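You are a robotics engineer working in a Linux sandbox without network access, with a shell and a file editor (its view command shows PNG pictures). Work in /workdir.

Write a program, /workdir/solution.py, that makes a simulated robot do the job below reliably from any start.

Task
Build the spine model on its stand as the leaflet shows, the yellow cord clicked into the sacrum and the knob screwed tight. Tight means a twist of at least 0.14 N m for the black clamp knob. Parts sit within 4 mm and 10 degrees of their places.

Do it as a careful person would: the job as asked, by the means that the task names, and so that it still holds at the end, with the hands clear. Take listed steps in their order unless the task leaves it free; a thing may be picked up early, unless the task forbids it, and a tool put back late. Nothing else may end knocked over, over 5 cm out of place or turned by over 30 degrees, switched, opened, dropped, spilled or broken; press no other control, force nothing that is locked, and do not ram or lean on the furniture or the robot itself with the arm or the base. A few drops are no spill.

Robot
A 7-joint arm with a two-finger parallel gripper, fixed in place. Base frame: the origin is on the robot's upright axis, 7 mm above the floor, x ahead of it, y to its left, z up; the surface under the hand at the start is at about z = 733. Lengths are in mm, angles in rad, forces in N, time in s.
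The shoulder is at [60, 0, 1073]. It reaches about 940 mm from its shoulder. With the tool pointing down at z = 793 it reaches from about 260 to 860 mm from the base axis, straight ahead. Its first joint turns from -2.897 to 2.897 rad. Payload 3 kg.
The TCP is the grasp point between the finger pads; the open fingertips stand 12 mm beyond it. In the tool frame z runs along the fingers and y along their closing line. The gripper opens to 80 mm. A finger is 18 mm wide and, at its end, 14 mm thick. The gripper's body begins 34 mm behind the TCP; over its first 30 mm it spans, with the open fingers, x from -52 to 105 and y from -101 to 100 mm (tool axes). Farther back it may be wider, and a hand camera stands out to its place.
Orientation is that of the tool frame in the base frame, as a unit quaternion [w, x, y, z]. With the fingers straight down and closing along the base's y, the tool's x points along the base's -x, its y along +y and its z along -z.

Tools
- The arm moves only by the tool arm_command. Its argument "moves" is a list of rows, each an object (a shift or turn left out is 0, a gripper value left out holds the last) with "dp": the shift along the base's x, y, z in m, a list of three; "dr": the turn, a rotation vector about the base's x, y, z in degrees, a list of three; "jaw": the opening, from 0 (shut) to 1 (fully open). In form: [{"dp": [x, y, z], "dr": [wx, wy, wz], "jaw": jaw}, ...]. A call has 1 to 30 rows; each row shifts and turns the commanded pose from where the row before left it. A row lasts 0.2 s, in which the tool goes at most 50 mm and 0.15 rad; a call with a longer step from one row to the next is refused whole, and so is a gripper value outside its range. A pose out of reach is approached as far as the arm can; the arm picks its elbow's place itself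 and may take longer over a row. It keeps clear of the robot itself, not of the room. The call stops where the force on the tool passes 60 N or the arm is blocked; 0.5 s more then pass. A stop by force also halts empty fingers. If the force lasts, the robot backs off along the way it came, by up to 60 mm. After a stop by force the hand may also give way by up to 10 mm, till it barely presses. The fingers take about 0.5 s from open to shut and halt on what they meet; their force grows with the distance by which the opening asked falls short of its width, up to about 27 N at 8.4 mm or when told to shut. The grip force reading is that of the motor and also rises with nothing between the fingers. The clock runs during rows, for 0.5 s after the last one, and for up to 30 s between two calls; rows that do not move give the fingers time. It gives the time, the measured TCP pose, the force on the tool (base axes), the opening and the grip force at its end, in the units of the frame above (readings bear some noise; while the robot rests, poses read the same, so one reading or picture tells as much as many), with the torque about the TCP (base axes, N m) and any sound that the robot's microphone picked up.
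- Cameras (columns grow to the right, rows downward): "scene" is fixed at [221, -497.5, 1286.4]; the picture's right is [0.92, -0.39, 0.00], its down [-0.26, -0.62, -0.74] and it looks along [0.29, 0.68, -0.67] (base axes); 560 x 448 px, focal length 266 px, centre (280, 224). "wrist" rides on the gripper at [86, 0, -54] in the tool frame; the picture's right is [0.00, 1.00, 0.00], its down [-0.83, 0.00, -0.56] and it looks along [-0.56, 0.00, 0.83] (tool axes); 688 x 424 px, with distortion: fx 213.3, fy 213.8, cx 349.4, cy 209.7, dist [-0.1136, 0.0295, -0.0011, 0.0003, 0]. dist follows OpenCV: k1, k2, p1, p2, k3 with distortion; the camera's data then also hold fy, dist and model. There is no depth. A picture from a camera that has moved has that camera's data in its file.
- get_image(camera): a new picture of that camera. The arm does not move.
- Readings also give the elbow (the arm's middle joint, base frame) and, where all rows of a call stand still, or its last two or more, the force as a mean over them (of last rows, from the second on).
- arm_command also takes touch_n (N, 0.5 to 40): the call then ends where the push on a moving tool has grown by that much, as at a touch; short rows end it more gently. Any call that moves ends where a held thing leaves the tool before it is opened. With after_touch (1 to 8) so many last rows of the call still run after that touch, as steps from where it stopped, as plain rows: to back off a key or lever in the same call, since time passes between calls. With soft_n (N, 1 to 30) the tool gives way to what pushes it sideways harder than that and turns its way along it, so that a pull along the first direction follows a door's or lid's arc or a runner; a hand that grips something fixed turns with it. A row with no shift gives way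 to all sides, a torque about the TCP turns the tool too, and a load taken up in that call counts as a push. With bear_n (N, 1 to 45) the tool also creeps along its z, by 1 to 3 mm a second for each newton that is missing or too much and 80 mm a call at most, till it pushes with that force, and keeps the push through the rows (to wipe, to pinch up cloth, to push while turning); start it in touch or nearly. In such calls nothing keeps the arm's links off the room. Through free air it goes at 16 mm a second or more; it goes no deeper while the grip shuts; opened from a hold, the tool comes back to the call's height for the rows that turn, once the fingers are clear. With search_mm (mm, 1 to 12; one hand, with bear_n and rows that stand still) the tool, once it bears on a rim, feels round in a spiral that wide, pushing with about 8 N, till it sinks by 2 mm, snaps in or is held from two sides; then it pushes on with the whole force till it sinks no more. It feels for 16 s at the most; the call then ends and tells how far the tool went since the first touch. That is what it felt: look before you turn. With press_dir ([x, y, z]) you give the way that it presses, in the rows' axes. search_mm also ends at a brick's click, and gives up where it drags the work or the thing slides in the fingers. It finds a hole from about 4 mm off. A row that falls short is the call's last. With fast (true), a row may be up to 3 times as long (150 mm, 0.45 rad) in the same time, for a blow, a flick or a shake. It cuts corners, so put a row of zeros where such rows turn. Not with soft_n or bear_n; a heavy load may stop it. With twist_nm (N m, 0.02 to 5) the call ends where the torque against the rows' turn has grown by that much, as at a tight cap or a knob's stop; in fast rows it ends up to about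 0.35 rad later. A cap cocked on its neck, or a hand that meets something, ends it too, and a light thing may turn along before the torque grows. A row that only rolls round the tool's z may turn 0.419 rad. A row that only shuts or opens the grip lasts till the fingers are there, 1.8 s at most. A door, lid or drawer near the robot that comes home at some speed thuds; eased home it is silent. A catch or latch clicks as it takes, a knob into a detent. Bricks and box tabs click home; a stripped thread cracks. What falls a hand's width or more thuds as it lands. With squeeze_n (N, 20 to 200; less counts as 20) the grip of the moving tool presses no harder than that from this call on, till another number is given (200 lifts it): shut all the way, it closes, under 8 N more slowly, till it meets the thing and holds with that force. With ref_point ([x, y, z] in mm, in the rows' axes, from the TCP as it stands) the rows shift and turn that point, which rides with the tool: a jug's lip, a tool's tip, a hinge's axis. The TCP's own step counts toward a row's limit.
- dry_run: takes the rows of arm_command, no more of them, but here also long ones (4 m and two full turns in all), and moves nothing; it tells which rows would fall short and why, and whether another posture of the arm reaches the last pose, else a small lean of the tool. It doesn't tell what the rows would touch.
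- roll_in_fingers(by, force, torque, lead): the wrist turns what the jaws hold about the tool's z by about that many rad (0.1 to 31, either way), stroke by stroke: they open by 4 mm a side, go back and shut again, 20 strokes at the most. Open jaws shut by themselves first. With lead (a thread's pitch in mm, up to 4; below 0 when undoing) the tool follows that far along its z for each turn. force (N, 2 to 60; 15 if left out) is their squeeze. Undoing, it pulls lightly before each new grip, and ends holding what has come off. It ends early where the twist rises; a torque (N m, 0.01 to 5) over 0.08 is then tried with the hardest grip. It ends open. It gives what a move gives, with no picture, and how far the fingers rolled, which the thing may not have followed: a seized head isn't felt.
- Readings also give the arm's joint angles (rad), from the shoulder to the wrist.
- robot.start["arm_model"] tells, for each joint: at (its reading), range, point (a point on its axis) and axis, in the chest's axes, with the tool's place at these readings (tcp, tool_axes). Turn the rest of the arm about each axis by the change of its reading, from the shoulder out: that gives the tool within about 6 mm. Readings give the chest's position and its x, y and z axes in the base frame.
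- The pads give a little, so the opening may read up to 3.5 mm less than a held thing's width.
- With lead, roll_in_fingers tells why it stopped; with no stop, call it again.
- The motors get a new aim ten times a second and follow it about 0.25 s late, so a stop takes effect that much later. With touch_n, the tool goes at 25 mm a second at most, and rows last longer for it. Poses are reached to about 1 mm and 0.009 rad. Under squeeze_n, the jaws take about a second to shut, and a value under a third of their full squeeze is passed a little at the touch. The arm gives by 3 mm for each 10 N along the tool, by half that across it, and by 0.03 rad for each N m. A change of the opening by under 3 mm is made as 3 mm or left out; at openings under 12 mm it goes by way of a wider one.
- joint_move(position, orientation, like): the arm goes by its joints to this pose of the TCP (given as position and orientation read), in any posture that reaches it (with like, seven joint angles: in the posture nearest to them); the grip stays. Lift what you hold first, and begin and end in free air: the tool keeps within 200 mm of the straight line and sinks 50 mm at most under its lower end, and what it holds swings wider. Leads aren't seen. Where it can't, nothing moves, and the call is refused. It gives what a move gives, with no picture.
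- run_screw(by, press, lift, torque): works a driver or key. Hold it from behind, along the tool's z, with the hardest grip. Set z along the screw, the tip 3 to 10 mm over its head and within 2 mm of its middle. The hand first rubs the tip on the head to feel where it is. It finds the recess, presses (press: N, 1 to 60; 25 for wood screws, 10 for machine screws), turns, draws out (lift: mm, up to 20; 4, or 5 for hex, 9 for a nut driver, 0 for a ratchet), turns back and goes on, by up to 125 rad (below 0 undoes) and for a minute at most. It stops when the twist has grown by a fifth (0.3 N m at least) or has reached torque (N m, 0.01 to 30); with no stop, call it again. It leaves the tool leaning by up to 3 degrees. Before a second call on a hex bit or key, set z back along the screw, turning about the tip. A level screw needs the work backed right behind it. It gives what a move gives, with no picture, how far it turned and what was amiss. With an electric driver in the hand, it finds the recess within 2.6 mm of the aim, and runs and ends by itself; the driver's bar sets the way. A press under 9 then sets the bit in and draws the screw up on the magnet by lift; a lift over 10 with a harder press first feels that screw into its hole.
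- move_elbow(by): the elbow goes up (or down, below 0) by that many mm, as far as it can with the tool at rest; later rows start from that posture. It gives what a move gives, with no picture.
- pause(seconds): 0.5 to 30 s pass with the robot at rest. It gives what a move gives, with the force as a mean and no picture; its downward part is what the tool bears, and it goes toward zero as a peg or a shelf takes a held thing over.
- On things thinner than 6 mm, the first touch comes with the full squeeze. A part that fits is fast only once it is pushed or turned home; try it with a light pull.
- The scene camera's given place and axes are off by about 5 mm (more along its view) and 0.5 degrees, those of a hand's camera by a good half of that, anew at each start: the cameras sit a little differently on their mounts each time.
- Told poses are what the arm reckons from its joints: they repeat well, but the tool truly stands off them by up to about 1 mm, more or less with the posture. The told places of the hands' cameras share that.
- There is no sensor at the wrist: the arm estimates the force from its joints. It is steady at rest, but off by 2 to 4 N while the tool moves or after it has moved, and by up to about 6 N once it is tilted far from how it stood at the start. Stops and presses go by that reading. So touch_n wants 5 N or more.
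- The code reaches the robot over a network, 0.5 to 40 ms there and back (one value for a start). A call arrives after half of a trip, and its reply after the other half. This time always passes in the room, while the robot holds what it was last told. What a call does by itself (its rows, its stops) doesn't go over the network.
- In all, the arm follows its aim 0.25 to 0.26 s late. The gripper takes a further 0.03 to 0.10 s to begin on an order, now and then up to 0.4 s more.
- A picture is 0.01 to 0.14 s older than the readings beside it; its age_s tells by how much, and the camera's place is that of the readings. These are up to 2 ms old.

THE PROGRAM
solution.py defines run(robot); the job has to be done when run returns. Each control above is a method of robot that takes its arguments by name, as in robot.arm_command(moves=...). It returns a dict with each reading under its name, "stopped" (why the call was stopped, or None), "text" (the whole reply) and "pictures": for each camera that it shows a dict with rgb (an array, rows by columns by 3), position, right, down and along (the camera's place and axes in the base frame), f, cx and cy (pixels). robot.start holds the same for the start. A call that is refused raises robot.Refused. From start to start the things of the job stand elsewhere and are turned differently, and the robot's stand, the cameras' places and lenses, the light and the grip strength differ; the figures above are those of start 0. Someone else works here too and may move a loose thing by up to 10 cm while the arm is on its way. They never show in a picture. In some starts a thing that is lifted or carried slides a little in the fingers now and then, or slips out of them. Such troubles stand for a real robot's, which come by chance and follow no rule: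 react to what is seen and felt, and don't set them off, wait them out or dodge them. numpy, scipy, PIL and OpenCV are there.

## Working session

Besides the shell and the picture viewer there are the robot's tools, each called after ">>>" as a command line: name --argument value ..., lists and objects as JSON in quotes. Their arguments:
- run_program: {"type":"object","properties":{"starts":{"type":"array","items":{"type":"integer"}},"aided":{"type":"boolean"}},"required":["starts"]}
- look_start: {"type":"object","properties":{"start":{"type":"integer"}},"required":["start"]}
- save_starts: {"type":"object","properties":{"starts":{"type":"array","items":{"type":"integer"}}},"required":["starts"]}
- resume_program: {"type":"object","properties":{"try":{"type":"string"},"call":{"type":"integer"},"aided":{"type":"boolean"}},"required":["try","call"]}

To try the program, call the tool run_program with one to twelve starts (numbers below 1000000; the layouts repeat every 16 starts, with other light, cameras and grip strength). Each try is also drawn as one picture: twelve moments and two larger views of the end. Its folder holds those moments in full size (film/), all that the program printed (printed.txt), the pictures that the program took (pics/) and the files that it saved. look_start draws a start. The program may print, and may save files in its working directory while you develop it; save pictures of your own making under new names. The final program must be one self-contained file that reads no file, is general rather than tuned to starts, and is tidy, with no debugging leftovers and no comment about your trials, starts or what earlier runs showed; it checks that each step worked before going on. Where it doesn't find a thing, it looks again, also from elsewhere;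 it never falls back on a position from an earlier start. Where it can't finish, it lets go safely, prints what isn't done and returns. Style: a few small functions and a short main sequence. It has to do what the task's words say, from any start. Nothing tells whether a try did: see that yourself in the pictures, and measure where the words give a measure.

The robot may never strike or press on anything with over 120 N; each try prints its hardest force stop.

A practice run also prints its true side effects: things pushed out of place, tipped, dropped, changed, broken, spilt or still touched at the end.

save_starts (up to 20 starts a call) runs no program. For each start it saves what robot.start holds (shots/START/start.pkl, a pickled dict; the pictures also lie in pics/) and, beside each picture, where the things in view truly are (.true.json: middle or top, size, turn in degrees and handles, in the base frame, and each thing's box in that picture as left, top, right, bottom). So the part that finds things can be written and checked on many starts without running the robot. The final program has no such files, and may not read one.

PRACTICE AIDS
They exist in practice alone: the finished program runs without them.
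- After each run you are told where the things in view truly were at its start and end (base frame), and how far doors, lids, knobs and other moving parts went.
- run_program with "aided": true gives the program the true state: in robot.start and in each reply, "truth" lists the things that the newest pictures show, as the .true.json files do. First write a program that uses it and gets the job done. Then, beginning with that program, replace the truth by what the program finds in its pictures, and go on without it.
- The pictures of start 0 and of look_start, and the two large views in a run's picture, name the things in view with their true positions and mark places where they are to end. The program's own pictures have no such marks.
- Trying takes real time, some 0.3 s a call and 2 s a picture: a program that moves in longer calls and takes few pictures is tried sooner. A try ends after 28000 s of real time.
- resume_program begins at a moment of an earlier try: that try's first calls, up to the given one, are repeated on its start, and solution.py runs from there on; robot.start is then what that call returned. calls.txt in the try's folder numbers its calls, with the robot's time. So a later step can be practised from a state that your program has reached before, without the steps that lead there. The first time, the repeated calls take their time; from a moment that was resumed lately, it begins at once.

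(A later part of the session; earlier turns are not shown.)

```bash
cd /workdir && wc -l src/*.py main.py dbg.py x9.py tp.py && cat src/a_head.py src/b_kin.py src/d_arm.py
```

```text
  100 src/a_head.py
  101 src/b_kin.py
  237 src/c_vis.py
   66 src/d_arm.py
  259 src/e_bench.py
  141 src/f_plan.py
  115 src/g_survey.py
   95 src/h_find.py
  215 src/i_hold.py
  140 src/j_fit.py
    9 main.py
   29 dbg.py
   11 x9.py
   43 tp.py
 1561 total
"""Build the spine model: sacrum, cord, six discs and six vertebrae in turn, then the knob.

Lengths are in mm and angles in degrees (joint angles in rad). Poses are 4 x 4 matrices.
A part's frame sits in the middle of its top face, on its rod hole, with y toward the cord.
Sizes are those of the nominal kit; the kit's scale and the table's height are measured.
"""
from dataclasses import dataclass, field
from itertools import cycle, product

import cv2
import numpy as np
from scipy import ndimage
from scipy.optimize import least_squares
from scipy.spatial.transform import Rotation

# The leaflet's steps 2 to 16.
ORDER = ["sacrum", "cord", "grey disc", "L5", "red disc", "L4", "grey disc", "L3",
         "grey disc", "L2", "grey disc", "L1", "grey disc", "T12", "knob"]
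HEIGHT = {"sacrum": 50.0, "cord": 242.0, "disc": 10.0, "vertebra": 26.0, "knob": 18.0,
          "stand": 16.0}
OVAL = {"grey disc": (22.7, 15.9), "red disc": (22.7, 15.9), "sacrum": (28.0, 18.5),
        "L5": (27.1, 18.0), "L4": (25.8, 17.4), "L3": (24.5, 17.0), "L2": (23.2, 16.6),
        "L1": (21.9, 16.3), "T12": (20.6, 16.0), "knob": (13.7, 13.7)}
# The vertebrae's tips as log colours against the bone: red, orange, green, blue, purple, black.
VERTEBRAE = {"L5": (0.9, 0.25), "L4": (0.45, -0.35), "L3": (-0.7, -0.3), "L2": (-0.7, 0.6),
             "L1": (0.2, 0.7), "T12": (-0.15, 0.2)}
ROD_HEIGHT, ROD_RADIUS = 294.0, 3.0
CORD_LENGTH, CORD_RADIUS, CORD_OFFSET, SOCKET_DEPTH = 230.0, 5.0, 28.0, 28.0
KNOB_TWIST = 0.25  # N m; 0.14 counts as tight, and the reading is rough
UP = np.array([0.0, 0.0, 1.0])


class Trouble(Exception):
    """A step did not work out."""


# ---------------------------------------------------------------- geometry

def turn(axis, degrees):
    return Rotation.from_euler(axis, degrees, degrees=True).as_matrix()


def pose_of(position, rotation):
    pose = np.eye(4)
    pose[:3, :3], pose[:3, 3] = rotation, position
    return pose


def upright(position, yaw):
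    return pose_of(position, turn("z", yaw))


def hand_pose(position, yaw, lean=0.0):
    """Fingers down, the camera looking toward yaw; a positive lean raises the camera."""
    return pose_of(position, turn("z", yaw) @ turn("y", 180 + lean))


def shifted(pose, shift):
    return pose_of(pose[:3, 3] + shift, pose[:3, :3])


def place(pose, points):
    return np.asarray(points, float) @ pose[:3, :3].T + pose[:3, 3]


def bearing(vector):
    return np.degrees(np.arctan2(vector[1], vector[0]))


def wrap(angle, period=360.0):
    return (angle + period / 2) % period - period / 2


def unit(vectors):
    return vectors / np.maximum(np.linalg.norm(vectors, axis=-1, keepdims=True), 1e-9)


def apart(a, b):
    """Horizontal distance."""
    return float(np.hypot(a[0] - b[0], a[1] - b[1]))


def circle(count):
    angles = np.arange(count) * 2 * np.pi / count
    return np.stack([np.cos(angles), np.sin(angles), 0 * angles], -1)


def difference(start, goal):
    """Shift and rotation vector from one pose to another, also for stacks of poses."""
    rotation = goal[..., :3, :3] @ np.swapaxes(start[..., :3, :3], -1, -2)
    return goal[..., :3, 3] - start[..., :3, 3], Rotation.from_matrix(rotation).as_rotvec()


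def poses_between(start, goal, count):
    shift, twist = difference(start, goal)
    return np.array([pose_of(start[:3, 3] + shift * t,
                             Rotation.from_rotvec(twist * t).as_matrix() @ start[:3, :3])
                     for t in np.linspace(0, 1, count)])


# ---------------------------------------------------------------- the arm's shape

# Per joint: link length, offset and twist, then the sign and zero of its reading.
CHAIN = [(0, 0, 0, 1, 0), (0, 0, -90, 1, 0), (0, 316, 90, 1, 0), (82.5, 0, 90, -1, 0),
         (-82.5, 384, -90, 1, 0), (0, 0, 90, -1, np.pi), (88, 207, 90, 1, np.pi)]
LINKS = [pose_of(turn("x", twist) @ [length, 0, offset], turn("x", twist))
         for length, offset, twist, _, _ in CHAIN]
# Balls (x, y, z, radius) that cover the elbow, the forearm, the wrist and the hand.
BALLS = {
    3: [(0, 0, -55, 75), (0, 0, 55, 75), (-82, 70, 0, 72)],
    4: [(0, 0, -280, 70), (0, 0, -220, 68), (0, 50, -180, 58), (0, 80, -130, 48),
        (0, 88, -90, 48), (0, 92, -50, 48), (0, 80, 0, 62), (0, 30, 0, 62)],
    5: [(0, 0, 8, 60), (45, 0, 0, 56), (88, 35, 0, 54), (88, -15, 0, 54)],
    6: [(0, 0, -175, 50), (0, 0, -135, 50), (0, -62, -122, 30),
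        (40, 0, -100, 14), (62, 0, -100, 14), (84, 0, -95, 16)]
       + [(x, y, z, radius) for y in (-8, 8) for x, z, radius in ((88, -78, 24), (84, -62, 16))]
       + [(-38, y, z, 14) for y in (-8, 8) for z in (-59, -80, -100)]
       + [(x, y, -44, 10) for x in (-9, 9) for y in range(-91, 92, 14)]
       + [(0, y, z, 19) for y in range(-84, 85, 21) for z in (-62, -82)],
}


def finger_balls(opening):
    return [(0, side * (opening / 2 + out), z, radius) for side in (-1, 1)
            for out, z, radius in ((7, 3, 9), (12, -10, 11), (18, -24, 12))]


class Chain:
    """Kinematics of the arm, for many sets of joint angles at once."""

    def __init__(self, start):
        model = start["arm_model"]
        chest = pose_of(start["chest position"], np.array(start["chest axes"]).T)
        self.shoulder = place(chest, model["point"][0])
        self.low, self.high = (np.array(model["range"]) + [0.06, -0.06]).T
        self.low[3] = 0.56  # the elbow stays a little short of stretched

    def frames(self, joints):
        frame, frames = upright(self.shoulder, 0), []
        for link, (*_, sign, zero), reading in zip(LINKS, CHAIN, joints.T):
            angle = sign * reading + zero
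            spin = np.tile(np.eye(4), (len(joints), 1, 1))
            spin[:, 0, 0] = spin[:, 1, 1] = np.cos(angle)
            spin[:, 1, 0], spin[:, 0, 1] = np.sin(angle), -np.sin(angle)
            frame = frame @ link @ spin
            frames.append(frame)
        return np.stack(frames, 1)

    def solve(self, joints, goals, rounds=8, swivel=1.0):
        """The joint angles nearest to the given ones at the goals, and which got there."""
        freedom, signs = np.array([1, 1, swivel, 1, 1, 1, 1])[:, None], np.array(CHAIN)[:, 3:4]
        for _ in range(rounds):
            frames = self.frames(joints)
            shift, twist = difference(frames[:, 6], goals)
            error = np.hstack([shift / 1000, twist])
            reached = np.abs(error).max(1) < 5e-4
            if reached.all():
                break
            axes, levers = frames[:, :, :3, 2] * signs, frames[:, 6:, :3, 3] - frames[:, :, :3, 3]
            effect = np.concatenate([np.cross(axes, levers / 1000), axes], -1)
            normal = np.swapaxes(effect, 1, 2) @ (freedom * effect) + 1e-6 * np.eye(6)
            step = ((freedom * effect) @ np.linalg.solve(normal, error[..., None]))[..., 0]
            step /= np.maximum(1, np.abs(step).max(1, keepdims=True) / 0.35)
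            joints = np.clip(joints + step, self.low, self.high)
        return joints, reached

    def postures(self, goal, swivels):
        """Joint angles that reach a pose, with the elbow swung aside by these amounts."""
        azimuth = np.radians(bearing(goal[:3, 3] - self.shoulder))
        roll = azimuth - np.radians(bearing(goal[:3, 1]) - 90)
        middle = (self.low[6] + self.high[6]) / 2
        roll = middle + wrap(roll - middle, 2 * np.pi)
        seeds = np.array([[azimuth - 0.7 * s, 0.5, s, 1.7, 0, 0.9, roll] for s in swivels])
        joints, reached = self.solve(seeds, goal, rounds=25, swivel=0.0)
        return joints[reached]

    def follow(self, joints, paths):
        """Joint angles along paths of poses, and which paths can be followed."""
        steps, possible = [], True
        for goals in np.swapaxes(paths, 0, 1):
            joints, reached = self.solve(joints, goals)
            possible = possible & reached
            steps.append(joints)
        return np.stack(steps, 1), possible

    def clearance(self, joints, posts, carried):
        """Per set of joint angles, the least gap to upright posts (x, y, radius, top)."""
        frames = self.frames(joints)
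        centres, radii = [], []
        for link, balls in BALLS.items():
            balls = np.array(balls + carried if link == 6 else balls, float)
            centres.append(np.einsum("nij,kj->nki", frames[:, link, :3, :3], balls[:, :3])
                           + frames[:, link, None, :3, 3])
            radii.append(balls[:, 3] + (8 if link < 6 else 0))
        x, y, z = np.concatenate(centres, 1).astype(np.float32).transpose(2, 0, 1)[..., None]
        posts = np.asarray(posts, np.float32)
        aside = np.maximum(np.sqrt((x - posts[:, 0]) ** 2 + (y - posts[:, 1]) ** 2) - posts[:, 2], 0)
        gaps = np.sqrt((aside ** 2 + np.maximum(z - posts[:, 3], 0) ** 2).min(-1))
        return (gaps - np.concatenate(radii)).min(1)


# ---------------------------------------------------------------- the robot

class Arm:
    """The robot's controls, with its newest readings."""

    def __init__(self, robot):
        self.robot, self.chain = robot, Chain(robot.start)
        self.mount, self.sounds = np.eye(4), ""
        self.load = []  # balls that cover the held part
        self.note(robot.start)

    def note(self, reply):
        w, x, y, z = reply["orientation"]
        self.pose = pose_of(reply["position"], Rotation.from_quat([x, y, z, w]).as_matrix())
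        self.joints, self.opening = np.array(reply["joint angles"]), reply["gripper_width"]
        self.sounds += str(reply.get("heard", ""))
        self.reply = reply
        return reply

    def send(self, rows, **options):
        return self.note(self.robot.arm_command(moves=rows, **options))

    def line(self, goal, step=40.0, **options):
        """Move straight to a pose, a step each row; tells whether nothing stopped the move."""
        shift, twist = difference(self.pose, goal)
        count = 1 + int(max(np.linalg.norm(shift) / step, np.linalg.norm(twist) / 0.14))
        row = {"dp": (shift / count / 1000).tolist(), "dr": np.degrees(twist / count).tolist()}
        return not any(self.send([row] * min(30, count - done), **options)["stopped"]
                       for done in range(0, count, 30))

    def shift(self, by, step=40.0, **options):
        return self.line(shifted(self.pose, by), step, **options)

    def settle(self, goal, point=(0, 0, 0), within=0.35, rounds=5):
        """Bring a point that rides with the tool exactly over its place at the goal."""
        self.line(goal, 20)
        for done in range(rounds):
            miss = (place(goal, point) - place(self.pose, point)) * [1, 1, done < 2]
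            askew = np.degrees(np.linalg.norm(difference(self.pose, goal)[1])) > 0.6
            if np.linalg.norm(miss * [1, 1, 0.5]) < within and not askew:
                break
            self.line(goal if askew else shifted(self.pose, miss))

    def swing(self, goal, joints, halvings=3):
        """Move by the joints, in shorter legs where the robot finds no way at once."""
        x, y, z, w = Rotation.from_matrix(goal[:3, :3]).as_quat().tolist()
        try:
            return not self.note(self.robot.joint_move(
                position=goal[:3, 3].tolist(), orientation=[w, x, y, z], like=joints.tolist()))["stopped"]
        except self.robot.Refused as refusal:
            log('REFUSED', refusal, goal[:3, 3], joints)
            if not halvings:
                return self.line(goal, touch_n=12)
        half = (self.joints + joints) / 2
        via = self.chain.frames(half[None])[0, 6]
        via[2, 3] = max(via[2, 3], min(self.pose[2, 3], goal[2, 3]))
        return self.swing(via, half, halvings - 1) and self.swing(goal, joints, halvings - 1)

    def jaws(self, opening):
        self.send([{"jaw": float(np.clip(opening / 80, 0, 1))}])

    def picture(self):
        data = self.robot.get_image(camera="wrist")["pictures"]["wrist"]
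        return Picture(data, self.pose, self.opening, self.mount)
```

```bash
cd /workdir && cat src/e_bench.py src/f_plan.py
```

```text
# ---------------------------------------------------------------- what is on the table

@dataclass(eq=False)
class Part:
    name: str
    at: np.ndarray
    yaw: float = 0.0

    @property
    def kind(self):
        return kind_of(self.name)

    @property
    def pose(self):
        return upright(self.at, self.yaw)


def kind_of(name):
    return "vertebra" if name in VERTEBRAE else name.split()[-1]


# Upright posts (x, y, radius, top) that cover a part, in its own frame.
POSTS = {"disc": [(-8, 0, 17, 0), (8, 0, 17, 0)], "knob": [(0, 0, 15, 0)],
         "vertebra": [(-9, 0, 19, 0), (9, 0, 19, 0), (-32, 31, 10, -3), (32, 31, 10, -3),
                      (-16, 36, 5, 5), (16, 36, 5, 5), (0, 28, 22, -3), (0, 53, 9, -3)],
         "sacrum": [(0, 10, 33, 0), (-35, 9, 18, 0), (35, 9, 18, 0)],
         "cord": [(0, 0, 7, 0), (0, 0, 12, -190), (0, 0, 48, -228)],
         "holder": [(0, 0, 12, -190), (0, 0, 48, -228)],
         "stand": [(x, y, 52, 0) for x in (-33, 33) for y in (-19, 39)]}


@dataclass(eq=False)
class Bench:
    """All that is known about the table."""
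    colour: np.ndarray
    z: float
    scale: float = 1.0
    outline: np.ndarray = None                  # of the table's open top
    fixed: list = field(default_factory=list)   # posts for the leaflet and the walls
    loose: list = field(default_factory=list)   # parts that lie about
    built: list = field(default_factory=list)   # names of the parts on the stand
    stand: Part = None                          # its frame is at the rod's foot
    tip: np.ndarray = None                      # of the rod
    socket: np.ndarray = None                   # for the cord, once the sacrum is on

    def height(self, name):
        return HEIGHT[kind_of(name)] * self.scale

    def stack_top(self):
        return self.stand.at[2] + sum(self.height(name) for name in self.built if name != "cord")

    def inside(self, point):
        """How far a point is within the table's open top."""
        return cv2.pointPolygonTest(self.outline, (float(point[0]), float(point[1])), True)

    def posts(self, without=None):
        stack = (self.stack_top() - self.stand.at[2]) / self.scale
        model = [(0, 0, ROD_RADIUS, ROD_HEIGHT - HEIGHT["stand"])]
        if self.built:
            model += [(x, y, r, HEIGHT["sacrum"]) for x, y, r, _ in POSTS["sacrum"]]
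        if "cord" in self.built:
            model.append((0, CORD_OFFSET, CORD_RADIUS, 252))
        if "L5" in self.built:
            model += [(x, y, r, stack + top) for x, y, r, top in POSTS["vertebra"]]
        shapes = [(part, POSTS[part.kind]) for part in self.loose if part is not without]
        shapes.append((self.stand, POSTS["stand"] + model))
        posts = list(self.fixed)
        for part, shape in shapes:
            shape = np.array(shape) * self.scale
            posts.extend(np.insert(place(part.pose, shape[:, [0, 1, 3]]), 2, shape[:, 2], axis=1))
        return np.array(posts)


def top_mask(bench, pictures, grid, name):
    return grid.merge(pictures, [colour_mask(p, bench.colour, name) for p in pictures]) > 0.5


def map_table(bench, pictures, grid):
    """Find the table's outline, and fence off the leaflet and what lies beyond the far edges."""
    bare = ndimage.binary_opening(top_mask(bench, pictures, grid, "table"), iterations=2)
    top = largest(ndimage.binary_fill_holes(ndimage.binary_closing(bare, iterations=4)))
    gap = 45 / grid.step
    top |= ndimage.distance_transform_edt(ndimage.distance_transform_edt(~top) < gap) > gap
    contours, _ = cv2.findContours(top.astype(np.uint8), cv2.RETR_EXTERNAL, cv2.CHAIN_APPROX_NONE)
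    columns, rows = max(contours, key=len)[:, 0].T
    bench.outline = grid.points[rows, columns, :2].astype(np.float32)
    corners = cv2.boxPoints(cv2.minAreaRect(bench.outline))
    middle, far = corners.mean(0), 2e4
    bench.fixed = leaflet_posts(bench, corners)
    for edge in (corners + np.roll(corners, 1, axis=0)) / 2:
        outward = unit(edge - middle)
        if outward @ edge > 0:
            bench.fixed.append((*(edge + outward * (far + 15)), far, bench.z + far))


def leaflet_posts(bench, corners):
    """The leaflet cuts a notch into the table's outline and leans back from its front edge."""
    notch = np.array([point for point in bench.outline
                      if cv2.pointPolygonTest(corners, point.tolist(), True) > 50])
    if len(notch) < 60:
        raise Trouble("the leaflet is not to be seen")
    best = []
    for yaw in bearing(notch.mean(0)) + np.arange(-50, 51):
        local = notch @ turn("z", yaw)[:2, :2]
        near = np.abs(local[:, 0, None] - local[::5, 0]) < 4
        edge = local[near[:, near.sum(0).argmax()]]
        if len(edge) > len(best):
            best, axes = edge, turn("z", yaw)[:2, :2]
    front, ends = np.median(best[:, 0]), (best[:, 1].min() + 15, best[:, 1].max() - 15)
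    return [(*axes @ (front + 22 + back, side), 25, bench.z + min(1.85 * (back + 15), 270))
            for back in range(0, 141, 20) for side in np.linspace(*ends, 13)]


def spot_parts(bench, pictures, centre, half):
    """Rough places of the discs and bones in a square of the table."""
    found = []
    for colour, level in (("bone", 24), ("grey", 9), ("red", 9)):
        grid = Grid([centre[0], centre[1], bench.z + level], half, 2.0)
        for at, radius, area in blobs(grid, top_mask(bench, pictures, grid, colour)):
            radius, area, name = radius / bench.scale, area / bench.scale ** 2, None
            if colour == "bone" and 12.5 < radius < 36:
                name = "sacrum" if area > 3100 else "vertebra"
            elif colour != "bone" and 12 < radius < 23 and area < 2200:
                name = colour + " disc"
            if name and bench.inside(at) > 8:
                found.append(Part(name, np.append(at[:2], bench.z + bench.height(name))))
    tall = [(bench.stand, 85)] + [(part, 40) for part in bench.loose if part.name == "cord"]
    return [part for part in found if all(apart(part.at, t.at) > r * bench.scale for t, r in tall)]


def views_of(pictures, point, margin=25, steepness=0.45):
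    """The pictures that show a point and what is round it, the steepest view first."""
    def steep(picture):
        return unit(picture.camera[:3, 3] - point)[2]
    return sorted((p for p in pictures if steep(p) > steepness
                   and p.sample(p.grey, [point + circle(8) * margin])[1].all()), key=steep, reverse=True)


def locate(bench, picture, part, reach=8.0):
    """The exact pose of a part that lies flat near where it is believed to be, or None."""
    scale = bench.scale
    if part.kind == "knob":
        values, share = fit_outline([picture], oval_model("knob"), [*part.at, 0, scale], [0, 1], (6, 3, 1.5))
        return Part(part.name, values[:3], part.yaw) if share > 0.5 else None
    if part.kind == "sacrum":
        return locate_sacrum(bench, picture, part, reach)
    hole = find_hole(picture, part.at, reach, 3.7 * scale)
    if hole is None:
        return None
    fits = []
    for name in VERTEBRAE if part.kind == "vertebra" else [part.name]:
        start = best_fit([picture], oval_model(name), ([*hole, yaw, scale] for yaw in range(0, 180, 6)))
        fits.append((outline_score([picture], oval_model(name), start), name, start))
    _, name, start = max(fits)
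    values, share = fit_outline([picture], oval_model(name), start, [0, 1, 3, 4], (2.0, 1.0))
    if share < 0.45 or abs(values[4] / scale - 1) > 0.12 or apart(values, hole) > 3:
        return None
    found = Part(name, (values[:3] + hole) / 2, values[3])
    return tell_vertebra(bench, picture, found, values[4]) if part.kind == "vertebra" else found


def tell_vertebra(bench, picture, part, size):
    """Turn a vertebra's frame toward its arch, and name it by its width and its tip's colour."""
    def mean_over(image, yaw, xs, ys, z):
        points = np.array([list(product(xs, ys, [z]))]) * bench.scale
        return picture.sample(image, place(upright(part.at, yaw), points))[0][0].mean(0)

    bone = colour_mask(picture, bench.colour, "bone").astype(np.float32)
    yaw = max((part.yaw, part.yaw + 180), key=lambda y: mean_over(bone, y, (-13, 13), range(22, 37), -6))
    tip = (mean_over(picture.colour, yaw, (-1, 0, 1), range(42, 50), -8)
           - mean_over(picture.colour, yaw, (-13, 13), range(-5, 6), 0))[:2]
    wide = OVAL[part.name][0] * size / bench.scale
    name = min(VERTEBRAE, key=lambda n: np.hypot(*(tip - VERTEBRAE[n])) + abs(wide - OVAL[n][0]) / 6)
    return Part(name, part.at, yaw)


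def locate_sacrum(bench, picture, part, reach):
    """The sacrum by its two holes, of which the cord's socket is the wider."""
    scale = bench.scale
    first = find_hole(picture, part.at, reach + 8, 4.2 * scale)
    if first is None:
        return None
    round_it = (first + circle(72) * CORD_OFFSET * scale)[:, None]
    inner, outer = (picture.sample(picture.grey, round_it + circle(12) * r * scale)[0] for r in (3, 9))
    second = find_hole(picture, round_it[np.argmax(outer.min(1) - inner.max(1)), 0], 3, 4.6 * scale)
    if second is None:
        return None
    socket, hole = sorted((first, second), key=lambda at: np.divide(*(
        picture.sample(picture.grey, [at + circle(24) * r * scale])[0].mean() for r in (4.6, 9))))
    socket, hole = find_hole(picture, socket, 2, 5.6 * scale), find_hole(picture, hole, 2, 3.7 * scale)
    if socket is None or hole is None or abs(apart(socket, hole) / scale - CORD_OFFSET) > 3.5:
        return None
    return Part(part.name, hole, bearing(socket - hole) - 90)


def locate_in(bench, pictures, part, reach=8.0):
    for picture in views_of(pictures, part.at)[:3]:
        found = locate(bench, picture, part, reach)
        if found:
            return found
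    return None


def find_stand(bench, pictures, centre, half, free):
    """Fit the plate, the largest island on the table; its label tells which way it faces."""
    grid = Grid([centre[0], centre[1], bench.z + 12], half, 3.0)
    islands = [(radius, at) for at, radius, _ in blobs(grid, ~top_mask(bench, pictures, grid, "table"))
               if 52 < radius < 95 and bench.inside(at) > 50]
    if not islands:
        raise Trouble("the stand is not to be seen")
    middle = np.append(max(islands, key=lambda island: island[0])[1][:2], bench.z + bench.height("stand"))
    views, model = views_of(pictures, middle, 20), plate_model()
    label = np.array([[(x, y, 0) for x in range(54, 66, 2) for y in range(-25, 46, 3)]])

    def values_at(yaw, scale):
        return np.array([*place(upright(middle, yaw), [0, -10 * scale, 0]), yaw, scale])

    def lettering(values):
        points = place(upright(values[:3], values[3]), label * values[4])
        return sum((np.abs(np.diff(grey)) * seen[:, 1:]).mean()
                   for grey, seen in (view.sample(view.grey, points) for view in views[:3]))

    if not views:
        raise Trouble("the stand is not to be seen")
    scales = (0.92, 0.96, 1.0, 1.04, 1.08) if 4 in free else (bench.scale,)
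    values = best_fit(views[:1], model, (values_at(yaw, s) for yaw in range(0, 180, 5) for s in scales))
    values = max((values_at(values[3] + quarter, values[4]) for quarter in (0, 90, 180, 270)), key=lettering)
    values, share = fit_outline(views, model, values, free, (12, 6, 3, 2))
    if share < 0.4:
        raise Trouble("the stand's plate could not be measured")
    return values


def best_on_table(bench, grid, scores, least, name):
    """The named part at the best score on the table, or None."""
    for index in np.argsort(scores, axis=None)[::-1][:(scores > least).sum()]:
        at = grid.points.reshape(-1, 3)[index]
        if bench.inside(at) > 15:
            return Part(name, np.append(at[:2], bench.z + bench.height(name)))
    return None


def find_knob(bench, pictures, centre, half):
    grid = Grid([centre[0], centre[1], bench.z + 12], half, 2.0)
    dark, bare = (grid.merge(pictures, [colour_mask(p, bench.colour, name) for p in pictures])
                  for name in ("dark", "table"))
    scores = grid.ring_mean(dark, 0, 12) * grid.ring_mean(bare * (1 - dark), 20, 28)
    return best_on_table(bench, grid, scores, 0.55, "knob")


def find_cord(bench, pictures, centre, half):
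    """The upright cord is where all views see yellow at all heights."""
    masks, votes = [colour_mask(p, bench.colour, "yellow") for p in pictures], 0
    for level in (60, 100, 140, 180):
        grid = Grid([centre[0], centre[1], bench.z + level], half, 3.0)
        votes = votes + ndimage.maximum_filter(grid.merge(pictures, masks), 3)
    return best_on_table(bench, grid, ndimage.gaussian_filter(votes, 1.0), 1.8, "cord")


# ---------------------------------------------------------------- getting about

SAFE_GAP, ROOMY_GAP = 2.0, 15.0
# Where the hand may leave the table's airspace: so far toward the robot, so far to the left.
EXITS = [[(0, 0), (60, 0), (130, 0), (220, 0)],
         [(back, side) for back in (-70, 0, 90, 200) for side in (-170, -80, 80, 170)] + [(-80, 0)]]


@dataclass
class Way:
    """Poses from low over the table up to travelling height, and the joint angles up there."""
    poses: list
    joints: np.ndarray
    cost: float


def gap_cost(gap):
    return np.inf if gap < SAFE_GAP else max(ROOMY_GAP - gap, 0) ** 2 / 30


def rise_needed(bench, pose, carried):
    """How far under travelling height the hand is; up there all that it carries clears the rod."""
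    hang = max(radius - pose[2, :3] @ (x, y, z) for x, y, z, radius in carried)
    return max(bench.tip[2] + 45 + hang - pose[2, 3], 0)


def way_up(chain, bench, joints, poses, posts, opening, load=()):
    """The clearest way through these poses and on upward, from one of these postures, or None.

    The load counts only past the given poses, where it has come free."""
    posts = posts[np.hypot(*(posts[:, :2] - poses[0][:2, 3]).T) - posts[:, 2] < 650]
    fingers, given, last = finger_balls(opening), len(poses), poses[-1]
    if len(joints):
        joints = joints[chain.clearance(joints, posts, fingers) >= SAFE_GAP]
    if not len(joints):
        return None
    carried = fingers + list(load)
    rise = rise_needed(bench, last, carried)
    radial = turn("z", bearing(last[:3, 3] - chain.shoulder))
    best = Way([], joints[0], np.inf)
    for exits in EXITS:
        shifts = [radial @ [-back, side, rise] for back, side in exits]
        paths = np.array([poses + [shifted(last, shift * (k / 16) ** 2) for k in range(2, 17)] for shift in shifts])
        steps, possible = chain.follow(np.repeat(joints, len(exits), 0), np.tile(paths, (len(joints), 1, 1, 1)))
        for index in np.flatnonzero(possible):
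            cost = np.abs(steps[index, :, 2]).max() ** 2 + np.hypot(*exits[index % len(exits)]) / 300
            if cost >= best.cost:
                continue
            low = chain.clearance(steps[index, :given], posts, fingers).min()
            high = chain.clearance(steps[index, given:], posts, carried)
            cost += gap_cost(low) / 2 + gap_cost(high.min()) / 2 + gap_cost(high[3:].min())
            if cost < best.cost:
                best = Way([*poses, paths[index % len(exits), -1]], steps[index, -1], cost)
        if best.cost < 3:
            break
    return best if best.poses else None


def way_to(chain, bench, poses, posts, opening, load=()):
    joints = chain.postures(poses[-1], (0, 0.35, -0.35, 0.8, -0.8, 1.3, -1.3))
    if len(joints):
        steps, possible = chain.follow(joints, np.tile(poses[::-1], (len(joints), 1, 1, 1)))
        joints = steps[possible, -1]
    return way_up(chain, bench, joints, poses, posts, opening, load)


def rise(arm, bench):
    """Go up to travelling height; a hand that is hemmed in first feels its way straight up."""
    while rise_needed(bench, arm.pose, finger_balls(arm.opening) + arm.load) > 3:
        way = way_up(arm.chain, bench, arm.joints[None], [arm.pose], bench.posts(), arm.opening, arm.load)
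        level = arm.pose[2, 3]
        free = arm.line(way.poses[-1]) if way else arm.shift(UP * 25, 5, touch_n=20)
        if not free or arm.pose[2, 3] < level + 1:
            raise Trouble("the way up is not free")


def line_is_clear(arm, bench, poses):
    """Whether the hand can go straight to the first pose, and then on through the others."""
    path = np.array([[*poses_between(arm.pose, poses[0], 30), *poses]])
    (steps,), (possible,) = arm.chain.follow(arm.joints[None], path)
    posts, fingers = bench.posts(), finger_balls(arm.opening)
    gaps = arm.chain.clearance(steps[:30], posts, fingers + arm.load)
    return (possible and np.abs(steps[29:, 2]).max() < 0.6
            and gaps.min() >= max(min(ROOMY_GAP, gaps[0], gaps[-1]), SAFE_GAP)
            and arm.chain.clearance(steps[30:], posts, fingers).min() >= SAFE_GAP)


def travel(arm, bench, way):
    """Go to the highest of a way's given poses: straight if that is clear, else over the top."""
    if not line_is_clear(arm, bench, way.poses[-2::-1]):
        rise(arm, bench)
        if not arm.swing(way.poses[-1], way.joints):
            raise Trouble("the arm was stopped on its way across")
    if not arm.line(way.poses[-2]):
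        raise Trouble("the arm was stopped on its way")


def go_to(arm, bench, poses):
    """Go to the first of these poses that is well clear of everything; returns it, or None."""
    posts = bench.posts()
    for pose in poses:
        way = way_to(arm.chain, bench, [pose], posts, arm.opening, arm.load)
        if way and way.cost < 2:
            travel(arm, bench, way)
            return pose
    return None


def look_from(arm, bench, poses):
    return None if go_to(arm, bench, poses) is None else arm.picture()


def camera_at(position, yaw, lean):
    pose = hand_pose(position, yaw, lean)
    return shifted(pose, pose[:3, :3] @ [-86, 0, 54])


def over(arm, point, distances):
    """Poses that put the camera straight over a point, those with the least turning first."""
    azimuth = bearing(point - arm.chain.shoulder)
    now = bearing(arm.pose[:3, 1]) - 90 - bearing(arm.pose[:3, 3] - arm.chain.shoulder)
    yaws = sorted(range(-90, 181, 45), key=lambda yaw: abs(wrap(yaw - now)) + abs(yaw) / 2)
    for distance, lean, yaw in product(distances, (20, 35), yaws):
        yield camera_at(point + UP * distance, azimuth + yaw, lean)


def look_round(arm, bench, tip, count):
    """Pictures of a pole's tip from so many sides, a quarter turn apart."""
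    azimuth, pictures = bearing(tip - arm.chain.shoulder), []
    for side in (-90, 0, 90, 180)[::1 if arm.joints[6] > -0.8 else -1]:
        yaws = azimuth + side + np.array([0, 20, -20])
        pictures += filter(None, [look_from(arm, bench, (
            camera_at(tip + turn("z", yaw) @ [-45, 0, height], yaw, lean)
            for height, lean, yaw in product((75, 110, 150), (0, -12, 20), yaws)))])
        if len(pictures) == count:
            break
    if len(pictures) < 2:
        raise Trouble("there is no room to look from two sides")
    return pictures
```

```bash
cd /workdir && cat src/i_hold.py
```

```text
# ---------------------------------------------------------------- taking hold

PAD = 7.5           # from the TCP on to where the pads meet a part
GUIDE_LEAN = -50    # leaning this far, the hand can follow a part all the way down the rod
UPRIGHT_DEPTH = 28  # how far under the rod's tip an upright hand can bring a part's top
# The point between the pads in the part's frame, the hand's yaws, the width (None: the oval's)
# and a cost. The first grip fits the part; the others only serve to bring it nearer.
GRIPS = {"disc": [((0, 0, -3), (90,), 47.5, 1), ((0, 0, -3), (0,), 32.8, 0), ((0, 0, -3), (25, -25), 35.5, 4)],
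         "vertebra": [((0, 0, -9), (90,), None, 1), ((0, 0, -14), (90, -90), None, 0),
                      ((0, 0, -14), (75, -75, 105, -105), None, 3),
                      ((-18, 12, -14), (0, 180), 55, 6), ((18, 12, -14), (0, 180), 55, 6)],
         "sacrum": [((0, 11.3, -7), (0, 180), 57, 1), ((0, 11.3, -16), (0, 180), 57, 0)],
         "cord": [((0, 0, -23), (90, 75, 105), 10, 0)],
         "knob": [((0, 0, -8.5), range(0, 360, 45), 28, 0)]}
LEANS = (0, 5, -5, 12, -12, 22, -22, 32, -32, 42, 50)
FITTING_LEANS = {"disc": (0, -10, 10, -20), "vertebra": (0, -12, 12, -24, 24, -36), "cord": LEANS,
                 "sacrum": (GUIDE_LEAN, -42, -32), "knob": (0,)}
TURNS = {"disc": (0, 180), "cord": range(0, 360, 30), "knob": range(0, 360, 45)}  # that change nothing
# Balls that cover a part, in its own frame.
BODY = {"disc": [(x, 0, -5, 17) for x in (-8, 8)], "knob": [(0, 0, -9, 16)],
        "vertebra": [(x, y, -12, 22) for x, y in ((-9, 0), (9, 0), (-24, 30), (24, 30), (0, 42))],
        "sacrum": [(x, 10, -25, 33) for x in (-24, 0, 24)],
        "cord": [(0, 0, -z, 8) for z in range(0, 231, 10)]}


@dataclass
class Hold:
    """How a part is taken, and where it goes."""
    part: Part
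    grip: np.ndarray    # the tool's pose in the part's frame
    width: float
    to_part: Way
    to_goal: Way
    picture: Picture = None     # of the part in the closed fingers

    def opening(self, margin):
        return min(self.width + 2 * margin, 80)

    def in_tool(self, points):
        return place(np.linalg.inv(self.grip), points)


def leaned(pose, degrees):
    """The tool's pose once it has leaned over about the point between the pads."""
    return pose @ pose_of(UP * PAD, turn("y", degrees)) @ upright(UP * -PAD, 0)


def lean_of(pose):
    return np.degrees(np.arctan2(pose[2, 0], -pose[2, 2]))


def lowest_point(pose):
    """The height of the lowest corner of the fingertips, the camera and the cable's plug."""
    return place(pose, [(9, 0, 12), (-9, 0, 12), (102, 0, -57), (-53, 0, -45)])[:, 2].min()


def length_of(bench, name):
    return CORD_LENGTH * bench.scale if name == "cord" else bench.height(name)


def load_of(bench, part, grip):
    balls = np.array(BODY[part.kind]) * bench.scale
    return np.column_stack([place(np.linalg.inv(grip), balls[:, :3]), balls[:, 3]]).tolist()


def entry_pose(bench, name):
    """A part's pose where its lower end just meets the rod, or the cord's its socket."""
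    return upright((bench.socket if name == "cord" else bench.tip) + UP * length_of(bench, name), bench.stand.yaw)


def paths_to_seat(bench, name, grip):
    """The tool's poses from where it lets a part go up to over the rod, the deepest path first."""
    entry, length = entry_pose(bench, name) @ grip, length_of(bench, name)
    above = [entry, shifted(entry, UP * 22)]
    if name in ("cord", "knob"):
        return [[shifted(entry, UP * -bench.scale * (SOCKET_DEPTH if name == "cord" else 8)), *above]]
    depth = bench.tip[2] - bench.stack_top()
    top = shifted(entry, UP * -min(length + UPRIGHT_DEPTH + grip[2, 3] - 4.5, depth))
    if depth - length - UPRIGHT_DEPTH < 30:
        return [[top, *above]]
    lean = GUIDE_LEAN - lean_of(top)
    seat = entry[2, 3] - depth + (5 if kind_of(name) == "disc" else 0)
    return [[*(shifted(leaned(top, lean), UP * z) for z in np.linspace(seat + gap - top[2, 3], 0, 5)),
             leaned(top, lean - 3 * (lean < -1)), leaned(top, lean / 2), top, *above]
            for gap in (0, 12, 30, 55) if seat + gap < top[2, 3]]


def plan_hold(arm, bench, part, goals, grips, leans, posts):
    """The best hold that can be taken at the part and brought to a goal, or None.

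    goals gives, for a grip, the tool's paths down to the goal in order of preference."""
    best, least, scale, ways = None, np.inf, bench.scale, {}

    def way(poses, opening, load):
        key = np.round(poses[0] + 0.0, 2).astype(str).tobytes(), round(lean_of(poses[-1]))
        if key not in ways:
            ways[key] = way_to(arm.chain, bench, poses, posts, opening, load)
        return ways[key]

    for lean, (point, yaws, width, base) in product(leans, grips):
        base += abs(lean - leans[0]) / 6
        width = (width or 2 * OVAL[part.name][0] - 1) * scale
        for yaw, spin in product(yaws, TURNS.get(part.kind, (0,))):
            grip = hand_pose(np.multiply(point, scale), yaw, lean) @ upright(UP * -PAD, 0)
            too_low = max(bench.z + 2.5 - lowest_point(part.pose @ grip), 0)
            if too_low > 6 or best and base + best.to_goal.cost > least - 0.3:
                break
            grip = shifted(grip, UP * too_low)
            grasp, load = upright(part.at, part.yaw + spin) @ grip, load_of(bench, part, grip)
            to_part = way([shifted(grasp, UP * up) for up in (0, 30, 60)], min(width + 24, 80), load)
            to_goal = to_part and next(filter(None, (
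                way(path, min(width + 12, 80), load) for path in goals(grip))), None)
            if to_goal and base + to_goal.cost + to_part.cost < least:
                best, least = Hold(part, grip, width, to_part, to_goal), base + to_goal.cost + to_part.cost
    return best


def plan_fitting(arm, bench, part, posts):
    return plan_hold(arm, bench, part, lambda grip: paths_to_seat(bench, part.name, grip),
                     GRIPS[part.kind][:1], FITTING_LEANS[part.kind], posts)


def free_spots(arm, bench, posts, near):
    """A few places on the table within easy reach, the roomiest first."""
    spots = [np.append(arm.chain.shoulder[:2], bench.z) + turn("z", azimuth) @ [radius, 0, 0]
             for radius in range(400, 676, 25) for azimuth in range(-80, 81, 3)]

    def room(spot):
        gaps = np.hypot(*(posts[:, :2] - spot[:2]).T) - posts[:, 2] - 70 * (posts[:, 3] > bench.z + 70)
        return min(gaps.min(), bench.inside(spot) - 20, 90) - apart(spot, near) / 40

    chosen = []
    for spot in sorted(spots, key=room, reverse=True):
        if all(apart(spot, other) > 70 for other in chosen) and (not chosen or room(spot) > 55):
            chosen.append(spot)
    return chosen[:3]


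def plan_fetching(arm, bench, part, posts):
    """A hold that brings a part to a free place from which it can be fitted, or None."""
    for spot, spin in product(free_spots(arm, bench, posts, part.at), (0, 90, -90, 180)):
        there = Part(part.name, spot + UP * bench.height(part.name), part.yaw + spin)
        hold = plan_fitting(arm, bench, there, posts) and plan_hold(
            arm, bench, part, lambda grip: [[shifted(there.pose @ grip, UP * up) for up in (0, 30, 60)]],
            GRIPS[part.kind], LEANS, posts)
        if hold:
            return hold
    return None


def pick_up(arm, bench, hold):
    """Take a part and lift it clear of its neighbours."""
    part, (grasp, near, above, _) = hold.part, hold.to_part.poses
    arm.jaws(hold.opening(12))
    travel(arm, bench, hold.to_part)
    if not still_there(bench, arm.picture(), part):
        raise Trouble(f"the {part.name} has been moved")
    arm.settle(near, within=0.8)
    if not arm.line(shifted(grasp, UP), 4, touch_n=10):
        arm.line(above, 15)
        raise Trouble(f"the fingers met something beside the {part.name}")
    arm.settle(grasp)
    pose = grasp @ np.linalg.inv(hold.grip)
    arm.jaws(0)
    slip = (np.linalg.inv(grasp) @ arm.pose)[1, 3]
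    hold.grip = np.linalg.inv(pose) @ shifted(arm.pose, -slip * arm.pose[:3, 1])
    log('grip', part.name, arm.opening, hold.width, hold.grip[:3, 3], round(lean_of(grasp)))
    if not -4 < arm.opening - hold.width < 2:
        arm.jaws(hold.opening(12))
        arm.line(above, 15)
        raise Trouble(f"the fingers did not close on the {part.name}")
    hold.width, hold.picture = arm.opening, arm.picture()
    bench.loose.remove(part)
    if part.name == "cord":
        bench.loose.append(Part("holder", part.at))
    arm.load = load_of(bench, part, hold.grip)
    if not arm.shift(UP * 60, 12):
        raise Trouble(f"the {part.name} did not come up")


def check_grip(arm, hold):
    if arm.opening < hold.width - 6:
        arm.load = []
        raise Trouble(f"the {hold.part.name} slipped out of the fingers")


def still_there(bench, picture, part):
    if part.name == "cord":
        values, share = fit_outline([picture], pole_model(CORD_RADIUS * bench.scale, np.arange(16, 170, 5.0)),
                                    [*part.at, 0, 0], [0, 1], (1.5,))
        return share > 0.5
    values, share = fit_outline([picture], oval_model(part.name), [*part.at, part.yaw, bench.scale], [0, 1], (2, 1))
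    log('still', part.name, values[:3] - part.at, share)
    return share > 0.3 and apart(values, part.at) < 3


def let_go(arm, hold):
    arm.jaws(hold.opening(6))
    arm.load = []


def put_down(arm, bench, hold, way):
    """Set the held part on the table at the foot of a way."""
    check_grip(arm, hold)
    travel(arm, bench, way)
    arm.settle(way.poses[-2], within=0.8)
    arm.line(shifted(way.poses[0], UP * -1), 2.5, touch_n=8)
    check_grip(arm, hold)
    pose = arm.pose @ np.linalg.inv(hold.grip)
    let_go(arm, hold)
    hold.part.at[:2], hold.part.yaw = pose[:2, 3], bearing(pose[:3, 0])
    bench.loose.append(hold.part)
    arm.shift(UP * 60, 15)
```

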